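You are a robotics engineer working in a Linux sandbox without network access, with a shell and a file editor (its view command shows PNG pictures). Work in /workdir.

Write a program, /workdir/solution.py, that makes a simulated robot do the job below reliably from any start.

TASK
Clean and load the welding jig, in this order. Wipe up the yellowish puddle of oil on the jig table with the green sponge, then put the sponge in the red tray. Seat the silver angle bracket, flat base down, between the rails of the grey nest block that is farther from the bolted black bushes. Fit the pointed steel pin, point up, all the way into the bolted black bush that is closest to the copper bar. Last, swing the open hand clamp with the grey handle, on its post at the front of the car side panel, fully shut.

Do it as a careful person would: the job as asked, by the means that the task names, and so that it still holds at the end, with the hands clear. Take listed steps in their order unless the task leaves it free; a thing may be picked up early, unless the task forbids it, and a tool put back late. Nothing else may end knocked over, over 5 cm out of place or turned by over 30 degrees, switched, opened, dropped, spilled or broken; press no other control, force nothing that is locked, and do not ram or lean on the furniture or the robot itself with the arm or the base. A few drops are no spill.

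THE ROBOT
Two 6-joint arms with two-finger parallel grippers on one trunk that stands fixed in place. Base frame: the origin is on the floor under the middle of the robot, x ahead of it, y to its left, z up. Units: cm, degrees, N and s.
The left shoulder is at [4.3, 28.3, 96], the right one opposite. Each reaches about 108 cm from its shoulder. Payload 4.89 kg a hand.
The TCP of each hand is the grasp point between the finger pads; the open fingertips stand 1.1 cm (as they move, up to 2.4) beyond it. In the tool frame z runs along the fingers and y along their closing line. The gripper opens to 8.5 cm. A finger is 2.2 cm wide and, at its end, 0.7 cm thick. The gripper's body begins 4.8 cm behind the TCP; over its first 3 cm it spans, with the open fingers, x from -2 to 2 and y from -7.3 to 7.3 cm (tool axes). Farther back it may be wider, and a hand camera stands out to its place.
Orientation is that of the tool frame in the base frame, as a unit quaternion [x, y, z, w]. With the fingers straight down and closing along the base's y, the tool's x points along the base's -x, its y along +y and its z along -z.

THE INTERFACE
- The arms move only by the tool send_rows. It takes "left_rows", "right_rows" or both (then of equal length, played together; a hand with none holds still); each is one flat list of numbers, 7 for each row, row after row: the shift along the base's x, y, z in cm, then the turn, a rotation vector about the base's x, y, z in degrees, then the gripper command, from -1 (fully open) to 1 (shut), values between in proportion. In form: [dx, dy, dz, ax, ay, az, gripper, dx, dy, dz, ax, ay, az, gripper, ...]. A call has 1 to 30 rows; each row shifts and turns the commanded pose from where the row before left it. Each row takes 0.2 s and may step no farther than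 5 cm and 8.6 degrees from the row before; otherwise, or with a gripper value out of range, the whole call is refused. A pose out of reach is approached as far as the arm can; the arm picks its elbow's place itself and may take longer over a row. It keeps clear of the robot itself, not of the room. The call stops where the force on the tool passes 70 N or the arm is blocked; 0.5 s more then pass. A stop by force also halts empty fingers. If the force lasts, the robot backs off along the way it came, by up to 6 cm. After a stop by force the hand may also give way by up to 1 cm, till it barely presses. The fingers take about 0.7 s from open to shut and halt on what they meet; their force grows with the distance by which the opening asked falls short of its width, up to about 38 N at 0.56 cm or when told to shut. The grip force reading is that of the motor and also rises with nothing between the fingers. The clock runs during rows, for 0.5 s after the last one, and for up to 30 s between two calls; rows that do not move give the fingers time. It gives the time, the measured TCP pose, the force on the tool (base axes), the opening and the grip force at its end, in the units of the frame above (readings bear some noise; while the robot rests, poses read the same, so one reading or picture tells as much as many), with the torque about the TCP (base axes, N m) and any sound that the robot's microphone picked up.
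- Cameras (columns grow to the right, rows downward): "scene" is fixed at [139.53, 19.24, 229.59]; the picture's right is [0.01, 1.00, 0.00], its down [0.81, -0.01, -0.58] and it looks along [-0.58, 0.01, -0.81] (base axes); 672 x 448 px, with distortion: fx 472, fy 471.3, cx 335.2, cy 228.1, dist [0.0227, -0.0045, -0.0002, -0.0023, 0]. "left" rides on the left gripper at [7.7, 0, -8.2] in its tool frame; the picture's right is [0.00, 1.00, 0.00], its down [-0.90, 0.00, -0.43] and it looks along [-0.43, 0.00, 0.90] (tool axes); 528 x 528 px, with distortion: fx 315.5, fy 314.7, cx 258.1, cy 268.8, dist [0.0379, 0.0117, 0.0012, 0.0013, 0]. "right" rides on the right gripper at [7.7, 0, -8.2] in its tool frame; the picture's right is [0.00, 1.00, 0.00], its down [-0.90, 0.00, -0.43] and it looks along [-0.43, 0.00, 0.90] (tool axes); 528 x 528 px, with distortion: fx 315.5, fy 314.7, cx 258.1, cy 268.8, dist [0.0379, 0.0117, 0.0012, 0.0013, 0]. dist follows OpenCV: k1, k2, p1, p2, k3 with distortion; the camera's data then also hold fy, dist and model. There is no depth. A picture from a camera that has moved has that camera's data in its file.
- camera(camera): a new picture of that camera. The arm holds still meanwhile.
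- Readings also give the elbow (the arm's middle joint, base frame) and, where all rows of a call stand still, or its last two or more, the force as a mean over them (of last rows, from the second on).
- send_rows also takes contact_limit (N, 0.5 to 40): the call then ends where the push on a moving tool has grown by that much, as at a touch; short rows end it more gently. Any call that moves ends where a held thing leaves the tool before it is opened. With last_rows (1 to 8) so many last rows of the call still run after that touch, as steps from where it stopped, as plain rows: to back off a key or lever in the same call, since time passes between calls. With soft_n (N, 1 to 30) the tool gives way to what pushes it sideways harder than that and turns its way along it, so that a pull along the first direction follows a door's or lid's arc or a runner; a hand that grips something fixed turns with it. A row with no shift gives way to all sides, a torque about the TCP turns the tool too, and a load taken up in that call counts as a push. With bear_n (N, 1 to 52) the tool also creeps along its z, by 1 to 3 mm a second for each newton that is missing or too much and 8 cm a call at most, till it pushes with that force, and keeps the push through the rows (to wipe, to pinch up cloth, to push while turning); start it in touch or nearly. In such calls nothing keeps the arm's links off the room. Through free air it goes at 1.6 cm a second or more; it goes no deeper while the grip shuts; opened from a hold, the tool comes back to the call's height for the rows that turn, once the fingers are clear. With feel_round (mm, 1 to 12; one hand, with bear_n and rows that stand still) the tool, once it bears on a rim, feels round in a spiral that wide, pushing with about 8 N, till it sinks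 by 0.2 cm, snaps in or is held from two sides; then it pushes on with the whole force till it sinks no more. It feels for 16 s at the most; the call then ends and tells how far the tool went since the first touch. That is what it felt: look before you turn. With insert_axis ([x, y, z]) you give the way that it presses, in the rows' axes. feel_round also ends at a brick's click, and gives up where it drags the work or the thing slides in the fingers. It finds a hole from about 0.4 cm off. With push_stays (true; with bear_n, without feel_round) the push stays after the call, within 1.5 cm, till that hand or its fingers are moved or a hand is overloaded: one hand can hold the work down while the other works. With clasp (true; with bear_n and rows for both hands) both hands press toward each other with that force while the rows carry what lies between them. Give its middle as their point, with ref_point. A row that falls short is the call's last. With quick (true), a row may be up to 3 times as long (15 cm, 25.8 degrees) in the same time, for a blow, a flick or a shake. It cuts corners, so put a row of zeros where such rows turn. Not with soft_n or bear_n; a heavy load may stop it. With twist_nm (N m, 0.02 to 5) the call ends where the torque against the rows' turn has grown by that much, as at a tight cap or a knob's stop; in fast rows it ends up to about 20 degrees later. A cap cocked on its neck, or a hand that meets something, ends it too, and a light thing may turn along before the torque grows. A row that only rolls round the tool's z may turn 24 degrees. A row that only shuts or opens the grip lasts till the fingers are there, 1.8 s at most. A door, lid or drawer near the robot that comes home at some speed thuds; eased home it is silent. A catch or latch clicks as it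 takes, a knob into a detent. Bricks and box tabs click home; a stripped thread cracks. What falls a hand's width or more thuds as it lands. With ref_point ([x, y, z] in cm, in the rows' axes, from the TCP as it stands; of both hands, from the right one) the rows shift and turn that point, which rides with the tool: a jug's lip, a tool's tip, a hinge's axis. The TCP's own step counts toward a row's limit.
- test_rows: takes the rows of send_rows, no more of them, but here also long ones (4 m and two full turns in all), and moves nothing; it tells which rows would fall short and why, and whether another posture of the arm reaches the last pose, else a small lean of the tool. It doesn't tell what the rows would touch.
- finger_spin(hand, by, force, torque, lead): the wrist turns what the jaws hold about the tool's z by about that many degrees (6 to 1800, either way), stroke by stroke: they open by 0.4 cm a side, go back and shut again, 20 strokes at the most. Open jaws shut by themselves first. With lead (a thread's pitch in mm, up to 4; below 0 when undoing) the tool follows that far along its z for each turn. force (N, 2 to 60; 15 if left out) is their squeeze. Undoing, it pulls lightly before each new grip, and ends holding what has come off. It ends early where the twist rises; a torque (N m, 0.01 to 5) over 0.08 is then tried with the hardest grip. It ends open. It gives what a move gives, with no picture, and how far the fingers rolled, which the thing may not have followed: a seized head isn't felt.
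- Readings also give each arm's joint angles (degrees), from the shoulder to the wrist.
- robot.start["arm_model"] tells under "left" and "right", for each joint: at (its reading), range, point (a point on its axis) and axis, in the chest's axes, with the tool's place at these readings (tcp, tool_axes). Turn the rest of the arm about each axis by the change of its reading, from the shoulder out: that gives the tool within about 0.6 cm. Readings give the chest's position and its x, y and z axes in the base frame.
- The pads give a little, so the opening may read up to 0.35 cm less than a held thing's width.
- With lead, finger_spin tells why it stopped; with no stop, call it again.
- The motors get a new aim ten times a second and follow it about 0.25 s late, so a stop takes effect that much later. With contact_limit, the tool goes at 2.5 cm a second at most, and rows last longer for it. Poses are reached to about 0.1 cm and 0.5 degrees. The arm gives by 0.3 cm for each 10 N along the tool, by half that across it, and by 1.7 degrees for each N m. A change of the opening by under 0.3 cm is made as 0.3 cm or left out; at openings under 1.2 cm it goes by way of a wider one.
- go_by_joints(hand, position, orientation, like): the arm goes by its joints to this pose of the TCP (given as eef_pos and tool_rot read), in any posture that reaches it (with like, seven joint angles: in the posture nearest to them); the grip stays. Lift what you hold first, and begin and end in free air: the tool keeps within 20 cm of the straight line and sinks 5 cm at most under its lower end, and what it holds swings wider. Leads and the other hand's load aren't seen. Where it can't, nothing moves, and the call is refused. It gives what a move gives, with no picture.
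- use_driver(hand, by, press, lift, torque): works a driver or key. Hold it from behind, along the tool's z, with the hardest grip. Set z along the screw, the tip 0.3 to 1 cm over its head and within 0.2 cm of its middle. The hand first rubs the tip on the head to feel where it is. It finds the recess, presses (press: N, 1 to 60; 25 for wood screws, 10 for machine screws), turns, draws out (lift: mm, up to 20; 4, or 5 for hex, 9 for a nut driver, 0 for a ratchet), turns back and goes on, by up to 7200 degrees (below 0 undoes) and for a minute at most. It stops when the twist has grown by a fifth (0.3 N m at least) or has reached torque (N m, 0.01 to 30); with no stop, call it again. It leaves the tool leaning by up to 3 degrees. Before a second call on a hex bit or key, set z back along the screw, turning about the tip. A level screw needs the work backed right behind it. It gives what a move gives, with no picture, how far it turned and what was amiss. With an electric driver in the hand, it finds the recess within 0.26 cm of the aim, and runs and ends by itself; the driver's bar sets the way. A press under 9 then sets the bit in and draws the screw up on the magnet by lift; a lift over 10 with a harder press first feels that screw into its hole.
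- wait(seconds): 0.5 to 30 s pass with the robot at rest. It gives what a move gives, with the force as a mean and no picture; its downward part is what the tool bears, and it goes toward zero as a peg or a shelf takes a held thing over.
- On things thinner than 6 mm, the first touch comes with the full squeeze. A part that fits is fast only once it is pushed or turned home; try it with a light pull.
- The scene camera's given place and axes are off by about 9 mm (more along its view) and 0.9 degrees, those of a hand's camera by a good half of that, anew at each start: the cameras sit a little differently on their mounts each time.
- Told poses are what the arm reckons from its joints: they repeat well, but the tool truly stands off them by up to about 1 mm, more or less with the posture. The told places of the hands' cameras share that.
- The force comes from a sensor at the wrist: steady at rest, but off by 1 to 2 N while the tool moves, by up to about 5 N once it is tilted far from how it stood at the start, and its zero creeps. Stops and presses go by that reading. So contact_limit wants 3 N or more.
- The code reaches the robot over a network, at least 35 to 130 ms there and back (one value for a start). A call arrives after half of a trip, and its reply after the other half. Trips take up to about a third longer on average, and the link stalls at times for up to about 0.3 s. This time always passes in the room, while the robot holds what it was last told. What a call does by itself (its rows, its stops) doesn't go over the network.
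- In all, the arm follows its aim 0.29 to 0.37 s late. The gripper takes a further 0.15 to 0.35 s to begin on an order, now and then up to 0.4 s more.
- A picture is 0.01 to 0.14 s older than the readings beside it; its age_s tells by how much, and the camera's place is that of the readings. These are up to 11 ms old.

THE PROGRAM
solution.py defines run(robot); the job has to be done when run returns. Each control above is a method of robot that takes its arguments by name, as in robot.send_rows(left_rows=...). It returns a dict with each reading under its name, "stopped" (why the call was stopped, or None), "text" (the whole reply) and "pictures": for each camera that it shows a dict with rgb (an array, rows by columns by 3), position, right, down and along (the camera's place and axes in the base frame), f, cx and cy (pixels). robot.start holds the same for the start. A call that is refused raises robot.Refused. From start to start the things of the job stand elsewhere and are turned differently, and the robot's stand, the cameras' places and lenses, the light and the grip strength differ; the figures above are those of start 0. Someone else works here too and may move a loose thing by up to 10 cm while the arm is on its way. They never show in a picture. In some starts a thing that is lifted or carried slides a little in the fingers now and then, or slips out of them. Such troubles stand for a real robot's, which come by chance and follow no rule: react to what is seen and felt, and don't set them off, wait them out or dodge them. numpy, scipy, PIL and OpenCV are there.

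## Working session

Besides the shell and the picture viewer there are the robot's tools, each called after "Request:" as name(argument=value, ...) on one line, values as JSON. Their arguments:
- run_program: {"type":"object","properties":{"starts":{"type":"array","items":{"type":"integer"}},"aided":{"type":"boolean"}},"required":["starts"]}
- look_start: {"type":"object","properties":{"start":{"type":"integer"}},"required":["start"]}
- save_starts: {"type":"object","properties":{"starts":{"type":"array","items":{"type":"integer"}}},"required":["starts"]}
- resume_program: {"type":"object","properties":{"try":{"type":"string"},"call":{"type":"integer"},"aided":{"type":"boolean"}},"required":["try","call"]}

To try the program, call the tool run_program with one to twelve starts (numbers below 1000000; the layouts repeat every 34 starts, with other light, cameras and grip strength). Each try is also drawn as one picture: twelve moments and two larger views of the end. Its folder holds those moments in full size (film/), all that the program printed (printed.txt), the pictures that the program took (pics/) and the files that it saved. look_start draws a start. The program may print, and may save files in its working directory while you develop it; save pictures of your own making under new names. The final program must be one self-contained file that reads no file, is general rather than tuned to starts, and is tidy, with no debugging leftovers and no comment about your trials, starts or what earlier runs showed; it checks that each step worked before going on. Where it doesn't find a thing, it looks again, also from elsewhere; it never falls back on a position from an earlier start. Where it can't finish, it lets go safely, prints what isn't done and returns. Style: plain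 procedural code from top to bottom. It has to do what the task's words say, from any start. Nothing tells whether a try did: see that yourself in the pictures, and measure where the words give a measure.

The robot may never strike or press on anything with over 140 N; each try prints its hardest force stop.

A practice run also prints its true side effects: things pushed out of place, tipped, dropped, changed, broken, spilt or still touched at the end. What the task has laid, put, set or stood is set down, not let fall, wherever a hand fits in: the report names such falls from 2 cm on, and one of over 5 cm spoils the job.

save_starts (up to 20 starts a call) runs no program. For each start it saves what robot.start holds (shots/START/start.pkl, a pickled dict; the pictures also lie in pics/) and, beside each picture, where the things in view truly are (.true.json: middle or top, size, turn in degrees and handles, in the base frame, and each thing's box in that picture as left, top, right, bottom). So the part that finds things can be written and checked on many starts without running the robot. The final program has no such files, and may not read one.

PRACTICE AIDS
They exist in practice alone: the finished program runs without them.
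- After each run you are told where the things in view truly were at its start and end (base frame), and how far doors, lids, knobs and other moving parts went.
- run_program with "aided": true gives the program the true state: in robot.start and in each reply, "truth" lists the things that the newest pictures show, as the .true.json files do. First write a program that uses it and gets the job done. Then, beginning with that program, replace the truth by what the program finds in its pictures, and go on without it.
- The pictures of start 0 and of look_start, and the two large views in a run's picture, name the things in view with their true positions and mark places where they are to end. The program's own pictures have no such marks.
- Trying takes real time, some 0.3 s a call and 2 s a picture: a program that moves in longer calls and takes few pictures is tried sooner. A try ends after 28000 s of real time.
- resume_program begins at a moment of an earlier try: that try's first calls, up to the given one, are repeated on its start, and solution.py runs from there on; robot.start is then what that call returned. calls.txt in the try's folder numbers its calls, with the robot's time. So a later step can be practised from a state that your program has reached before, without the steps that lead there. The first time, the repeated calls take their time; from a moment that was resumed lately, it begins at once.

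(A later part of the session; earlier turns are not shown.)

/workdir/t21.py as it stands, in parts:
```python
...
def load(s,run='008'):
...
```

```bash
cd /workdir && for s in 3462 28; do python3 - <<E
import json,glob
seen=set()
for f in glob.glob('shots/$s/**/*.true.json',recursive=True):
    j=json.load(open(f)); j=j if isinstance(j,list) else j.get('things',j)
    for t in j:
        if t['name'] not in seen and any(k in t['name'] for k in('nest','bracket','bush')): seen.add(t['name']); print({k:v for k,v in t.items() if k!='box'})
E
done; cat src/65_grips.py; cat src/22_scan.py
```

```text
{'name': 'gusset bracket', 'centre': [49.0, -57.0, 72.8], 'size': [8.0, 5.0, 3.6], 'yaw': -90.0, 'tilt': 0, 'foot_top_z': [71.0, 74.6]}
{'name': 'left bracket nest', 'top': [60.0, -36.0, 74.0], 'size': [8.2, 5.2], 'yaw': -90.0}
{'name': 'left pin bush', 'top': [58.0, -92.0, 71.0], 'size': [1.7, 1.7], 'yaw': -90.0}
{'name': 'gusset bracket', 'centre': [49.0, -57.0, 72.8], 'size': [8.0, 5.0, 3.6], 'yaw': -90.0, 'tilt': 0, 'foot_top_z': [71.0, 74.6]}
{'name': 'left bracket nest', 'top': [60.0, -36.0, 74.0], 'size': [8.2, 5.2], 'yaw': -90.0}
{'name': 'left pin bush', 'top': [58.0, -92.0, 71.0], 'size': [1.7, 1.7], 'yaw': -90.0}


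# ---------------------------------------------------------------- choosing a grip

def handy_first(hand, pose, yaws):
    """The yaws of the tool against a thing, sorted by how little they twist the wrist."""
    return sorted(yaws, key=lambda yaw: abs(wrap(heading(pose[1][:, 0]) + yaw - outward(hand, pose[0]) + 10)))


def sponge_grips(hand, pose, heights=(4.1,)):
    """Grips on the sponge's long sides, at its middle or nearer to an end."""
    return [(np.array([along, 0, height]), tool_turn(yaw)) for height in heights for along in (0, 2.2, -2.2)
            for yaw in handy_first(hand, pose, (0, 180))]


def bracket_grips(hand, pose):
    """Grips across the bracket's two gusseted ends, then pinches of its upright wall."""
    grips = []
    for leans, yaws in (((15, 0, 30, -15, -30), (90, -90)), ((0, -15, 15, -28, 28), (0, 180)),
                        ((45, -45, 60, -60, 85, -85), (90, -90))):
        for lean, yaw in itertools.product(leans, handy_first(hand, pose, yaws)):
            axes = tool_turn(yaw, lean)
            half_tip = 1.1 * np.abs(axes[:, 0])
            if yaw % 180:
                tip, width = np.array([0, 2.35 - half_tip[1], 1.55 + half_tip[2]]), 8.0
            else:
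                tip, width = np.array([0, 2.375, 1.75 + half_tip[2]]), 0.25
            grips.append((tip - axes[:, 2] * fingertip_reach(width), axes))
    return grips


def pin_grips(hand, pose):
    """Grips on the upper shank that slant toward the foot; on a fallen pin also at the foot, or from end to end."""
    axis, tools = pose[1][:, 2], []
    if axis[2] > 0.8:
        for lean, twist in itertools.product((40, 48), (35, -35, 60, -60, 90, -90, 125, -125)):
            toward = outward(hand, pose[0]) + twist
            axes = swing(Z, axis) @ tool_turn(toward + 180, lean, toward)
            tools.append((pose[0] + 5.7 * axis - axes[:, 2], axes))
    else:
        slants = ((45, 180), (37, 180), (0, 0), (0, 180), (15, 0), (25, 180), (30, 0), (-25, 0), (-25, 180), (-45, 180))
        for along, (lean, twist) in itertools.product((5.1, 1.4), slants):
            axes = tool_turn(heading(-axis) + twist, lean, heading(-axis))
            tip = pose[0] + along * axis + Z * (1.1 * abs(axes[2, 0]) - 0.85)
            tools.append((tip - axes[:, 2] * fingertip_reach(1.8), axes))
        for lean, twist in itertools.product((0, 20, -20, 40, -40), (90, -90)):
            axes = tool_turn(heading(axis) + twist, lean)
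            tip = pose[0] + 4 * axis + Z * (1.1 * abs(axes[2, 0]) - 1.0)
            tools.append((tip - axes[:, 2] * fingertip_reach(8.1), axes))
    return [compose(invert(pose), tool) for tool in tools]


def choose_way(hand, name, pose, goals):
    grips = {"sponge": sponge_grips, "bracket": bracket_grips, "pin": pin_grips}[name](hand, pose)
    return easiest(hand, ways_to_bring(hand, name, pose, grips, goals))


def way_to_spare_place(hand, name, pose, goals):
    """A way to lay a part on a free patch of the table, from where it can be brought to one of the goals."""
    lying = max(ways_to_lie(name, False) + ways_to_lie(name, True), key=lambda axes: axes[2] @ pose[1][2])
    spares = [resting(MODELS[name], turn(yaw * Z) @ lying, place, state["table"])
              for yaw in range(0, 360, 45) for place in state["free places"]]
    spares = (spare for spare in spares if choose_way(hand, name, spare, goals))
    return choose_way(hand, name, pose, list(itertools.islice(spares, 6)))


def free_slides(pin):
    """The shifts that are open to a fallen pin; first those to more room, toward the free patch and along it."""
    points, home, slides = placed(PIN["points"][::3], pin), unit(flat(state["free places"][0] - pin[0])), []
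    for angle, length in itertools.product(range(0, 360, 15), (7, 4)):
        slide = length * direction(heading(pin[1][:, 2]) + angle)
        gaps = [gap_to(neighbours("pin"), points + share * slide).min() for share in (0, 0.1, 0.25, 0.5, 0.75, 1)]
        if min(gaps) > min(gaps[0], 0.4) - 0.1 and slide @ home > -0.5 * length:
            slides.append((min(gaps[-1], 3) + 0.3 * slide @ home + abs(direction(angle)[0]), slide))
    return [slide for _, slide in sorted(slides, key=lambda option: -option[0])]


def ways_to_press(hand, pin):
    """The tool's poses within reach that set the nearly shut fingertips astride a fallen pin, next to its collar."""
    axis, leans = pin[1][:, 2], [(0, 0)] + list(itertools.product((20, 40), (0, 45, -45, 90, -90, 180)))
    for (lean, twist), along, yaw in itertools.product(leans, (4.9, 1.8), (0, 180)):
        axes = tool_turn(heading(axis) + yaw, lean, outward(hand, pin[0]) + twist)
        lower_edge = pin[0] + along * axis + 0.65 * unit(np.cross(axis, np.cross(axis, axes[:, 2])))
        tip = lower_edge + 1.1 * np.clip(5 * axes[2, 0], -1, 1) * axes[:, 0]
        tool = (tip - axes[:, 2] * fingertip_reach(DRAGGING_OPENING), axes)
        if room_for_hand("pin", tool, DRAGGING_OPENING) and plan(hand, [tool], 8.0)[1] > 0:
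            yield tool


def ways_to_drag(hand, pin):
    for slide, tool in itertools.product(free_slides(pin)[:10], ways_to_press(hand, pin)):
        if all(room_for_hand("pin", shifted(tool, share * slide), DRAGGING_OPENING) for share in (0.3, 0.6, 1)):
            yield [shifted(tool, 3 * Z), tool, shifted(tool, slide)]


def drag_pin(hand, hover, press, end):
    """Press on a fallen pin that no grip reaches, and slide it to where there is more room."""
    slide = end[0] - press[0]
    trace("drag", "lean", angle_between(press[1][:, 2], -Z), slide, plan(hand, [hover, press, end])[1])
    travel(hand, (at_height(hover[0], state["table"] + CRUISING_HEIGHT - 2), hover[1]))
    set_opening(hand, DRAGGING_OPENING)
    move(hand, hover)
    lower_to_touch(hand, shifted(press, -0.9 * Z), 4)
    here, state["things"]["pin"] = state["aims"][hand], shifted(state["things"]["pin"], slide)
    send(hand, [here] * 6 + between(here, shifted(here, slide), 0.3), bear_n=10, insert_axis=[0, 0, -1])
    trace("dragged", state["aims"][hand][0] - press[0], state["readings"][hand + "_contact_force"])
    with contextlib.suppress(Mishap):
        move(hand, shifted(state["aims"][hand], 2.5 * Z), 0.3)  # The robot may report the pin as lost here.
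    rise(hand, state["table"] + CRUISING_HEIGHT)
    set_opening(hand, FULL_OPENING)


def take_part(hand, name, goals):
    """Pick a part up in a grip that suits one of the goals, and return that goal.

    Where no such grip is to be had, the part is first laid on a free patch of the table, or dragged toward it.
    """
    for _ in range(5):
        pose = locate(hand, name)
        direct = choose_way(hand, name, pose, goals)
        stops = direct or way_to_spare_place(hand, name, pose, goals)
        if stops is None:
            stops = easiest(hand, ways_to_drag(hand, pose), 8) if name == "pin" and pose[1][2, 2] < 0.5 else None
            if stops is None:
                break
            drag_pin(hand, *stops)
            continue
        goal = compose(stops[-1], compose(invert(stops[1]), pose))
        trace("way", name, direct is not None, "lean", angle_between(stops[1][1][:, 2], -Z), angle_between(stops[-1][1][:, 2], -Z), "yaw", heading(-stops[1][1][:, 0]), heading(-stops[-1][1][:, 0]), thickness(name, compose(invert(pose), stops[1])), plan(hand, stops)[1])
        pick_up(hand, name, stops)
        if direct:
            return goal
        carry(hand, goal)
        set_down(hand)
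    raise Trouble(f"there is no room to take the {name}")


# ---------------------------------------------------------------- searching for a model

def edge_maps(view, slack):
    """For 8 edge directions: how well, in per cent, an edge within slack pixels of each pixel fits that direction."""
    if ("edges", slack) not in view:
        along_x, along_y = [SLOPE_UNIT * slope for slope in view["slopes"]]
        maps = np.zeros((8, *view["clear"].shape), np.float32)
        for k, (cos, sin, _) in enumerate(np.float32([direction(22.5 * k) for k in range(8)])):
            across = np.sqrt(np.mean((along_x * cos + along_y * sin) ** 2, axis=2))
            along = np.sqrt(np.mean((along_y * cos - along_x * sin) ** 2, axis=2))
            clarity = cv2.blur(np.clip((across - 1.2 * along - 0.8) / (across + 2), 0, 1), (3, 3))
            maps[k] = 100 * cv2.dilate(clarity, cv2.getStructuringElement(cv2.MORPH_ELLIPSE, (2 * slack + 1,) * 2))
        maps -= 0.7 * maps.mean(axis=0)
        view["edges", slack] = np.int8(maps.round(out=maps)) * (view["clear"] > 0)
    return view["edges", slack]


def scan(model, pose, views, shifts, step):
    """How well the model's outline lies on edges for each of the shifts (a grid of this step) from pose."""
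    total = np.zeros(len(shifts), np.float32)
    for view in views:
        points, _, normals, lengths = outline(model, pose, dict(view, clear=None))
        if len(points) < 5:
            continue
        chosen = np.searchsorted(np.cumsum(lengths), (np.arange(70) + 0.5) / 70 * lengths.sum())
        world = points[chosen] @ pose[1].T + pose[0]
        pixels = project(view, world)
        rates = np.stack([project(view, world + axis) - project(view, world - axis) for axis in np.eye(3)], axis=1) / 2
        slack = int(np.clip(0.6 * step * view["focal"][0] / np.linalg.norm(pose[0] - view["told"][0]), 1, 6))
        maps = edge_maps(view, slack)
        bins = np.round(np.arctan2(normals[chosen, 1], normals[chosen, 0]) * 8 / np.pi).astype(int) % 8
        places = (pixels[:, None] + shifts @ rates + 0.5).astype(np.int32)
        total += maps[bins[:, None], np.clip(places[..., 1], 0, maps.shape[1] - 1),
                      np.clip(places[..., 0], 0, maps.shape[2] - 1)].mean(axis=0)
    return total / len(views)


def grid(step, *halves):
    return np.array(list(itertools.product(*[np.arange(-int(half / step), int(half / step) + 1) * step
                                             for half in halves])), float)


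def search(model, guesses, views, shifts, step, freedom, keep=6, allowed=lambda pose: True):
    """Scan round each guessed pose and refine the best hits; returns (pose, score) pairs, best first."""
    hits = []
    for guess in guesses:
        scores = scan(model, guess, views, shifts, step)
        hits.append((scores.max(), shifted(guess, shifts[scores.argmax()])))
    hits = [pose for _, pose in sorted(hits, key=lambda hit: -hit[0]) if allowed(pose)][:keep]
    results = [fit(model, pose, views, freedom) for pose in hits]
    return sorted([result for result in results if allowed(result[0])], key=lambda result: -result[1])
```

Request:
run_program(starts=[3462], aided=true)

```text
start 3462: the program ran to its end; ended at 330 s after 231 calls; force stops 0; side effects: none; picture: runs/040_start3462/film.png
truly, at the start (base frame, cm): scouring sponge middle [34.0, -57.0, 72.6]; shim tray middle [44.0, -12.0, 72.5], turned -90.0 degrees; gusset bracket middle [49.0, -57.0, 72.8], turned -90.0 degrees; left bracket nest top [60.0, -36.0, 74.0], turned -90.0 degrees; locating pin middle [47.0, -71.0, 75.0], turned -90.0 degrees; left pin bush top [58.0, -92.0, 71.0], turned -90.0 degrees; front middle hand clamp middle [71.0, -8.0, 125.0], turned to 75.0 degrees (shut 0.0, open 75.0); front left hand clamp middle [78.4, 29.7, 119.4], turned to -0.0 degrees (shut 0.0, open 75.0)
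truly, at the end (base frame, cm): scouring sponge middle [43.9, -11.9, 73.0]; shim tray middle [44.0, -12.0, 72.5], turned -90.0 degrees; gusset bracket middle [60.0, -36.0, 75.8], turned -90.0 degrees; left bracket nest top [60.0, -36.0, 74.0], turned -90.0 degrees; locating pin middle [58.0, -91.9, 75.0], turned -23.0 degrees; left pin bush top [58.0, -92.0, 71.0], turned -90.0 degrees; front middle hand clamp middle [78.3, -8.0, 119.5], turned to -0.0 degrees (shut 0.0, open 75.0); front left hand clamp middle [78.4, 29.7, 119.4], turned to -0.0 degrees (shut 0.0, open 75.0)
truly, parts that move: front middle hand clamp turns from 0 (shut) to 75 (open) degrees: 75 at the start, -0 to 75 on the way, -0 at the end; front left hand clamp turns from 0 (shut) to 75 (open) degrees: -0 at the start, -0 to -0 on the way, -0 at the end
The job is done.
ok cpu 31 MB 241
```

```bash
cd /workdir && sed -n '1p;/locate bracket/,/seated/p' runs/040_start3462/out.txt | sed 's/  */ /g' | cut -c1-170; for d in runs/038_start* runs/03[3-6]_start* runs/02[0-1]_start*; do [ -f $d/out.txt ] && echo "${d#runs/} $(grep 'down bracket' $d/out.txt | awk '{printf "%s ",$4}')"; done
```

```text
[3] TRUTH seen gusset bracket [ 49. -57. 72.8] -90.0 0
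[76] locate bracket [ 48.95 -57.13 71.03] 0.63
[77] way bracket True lean 15.0 15.0 yaw -0.56 -0.13 8.0 24.52
[80] still bracket [-0.02 0.01 0. ] 0.67
[82] lined up 1 [ 0.01 -0.1 0. ] -0.21
[84] still bracket [ 0.04 -0.05 0. ] 0.52
[86] gripped [-0. -0.06 0. ]
[88] STOP: stopped in row 8 (right hand): the held thing left the tool; the commanded pose is now the measured one
[94] TRUTH seen gusset bracket [ 52.8 -49.6 72.8] -90.0 0
[94] locate bracket [ 53.79 -46.92 71.03] 0.1
[97] recognise bracket poses_standing 479 0.7 [ 52.76 -49.69 72.83] 0
[98] way bracket True lean 15.0 15.0 yaw 0.27 -0.13 8.0 27.26
[101] still bracket [0.04 0.02 0. ] 0.72
[102] lined up 0 [-0.06 -0.02 0. ] 0.08
[104] still bracket [ 0.04 -0.05 0. ] 0.49
[106] gripped [ 0.02 -0.05 0. ]
[109] truth held [0.13 0.11 0.35] yaw -90.0 tilt 6 est yaw -90.2 tilt 0.2
[109] in hand bracket 0.21 0.69 [-0.05 -0. 0.29] [ 0. -7.1 0. ]
[109] nest 0.52 [0.04 0.02 0. ] [0. 0. 0.28]
[115] lined up 5 [0.02 0.02 0. ] -0.07
[116] down bracket 0.14
[122] TRUTH seen gusset bracket [ 60. -36. 75.8] -90.0 0
[125] seated 0.73 [ 0.09 -0.04 0.01] 1.59
038_start3415 -0.0 
038_start3424 1.19 1.18 0.8 1.32 1.31 0.19 
038_start3427 -0.1 
038_start3432 -0.02 
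038_start3433 1.12 0.11 
038_start3436 0.01 
038_start3441 -0.02 
038_start3455 0.01 
038_start3460 -0.01 
038_start3462 1.24 1.16 1.18 1.17 0.73 1.17 1.15 1.17 0.77 1.16 1.31 0.8 1.19 1.18 0.82 1.19 1.19 1.31 0.85 1.18 
038_start3463 0.03 
038_start3466 0.16 
033_start103 
034_start134 
035_start136 
035_start139 
035_start151 
035_start160 
035_start164 
035_start165 
035_start168 
035_start169 
036_start136 0.01 
036_start139 0.11 
036_start151 -0.03 
036_start160 0.15 
036_start164 0.02 
036_start165 -0.01 
036_start168 -0.01 
036_start169 0.73 1.6 1.57 1.61 1.59 1.61 0.88 1.58 1.58 1.64 0.01 
020_start1020 
020_start1022 
020_start1030 
020_start1035 
020_start1044 
020_start1048 
020_start1049 
020_start1052 
021_start2041 
021_start2043 
021_start2046 
021_start2061 
021_start2064 
021_start2068 
021_start2069 
021_start2070 
021_start2072 
021_start2073 
```

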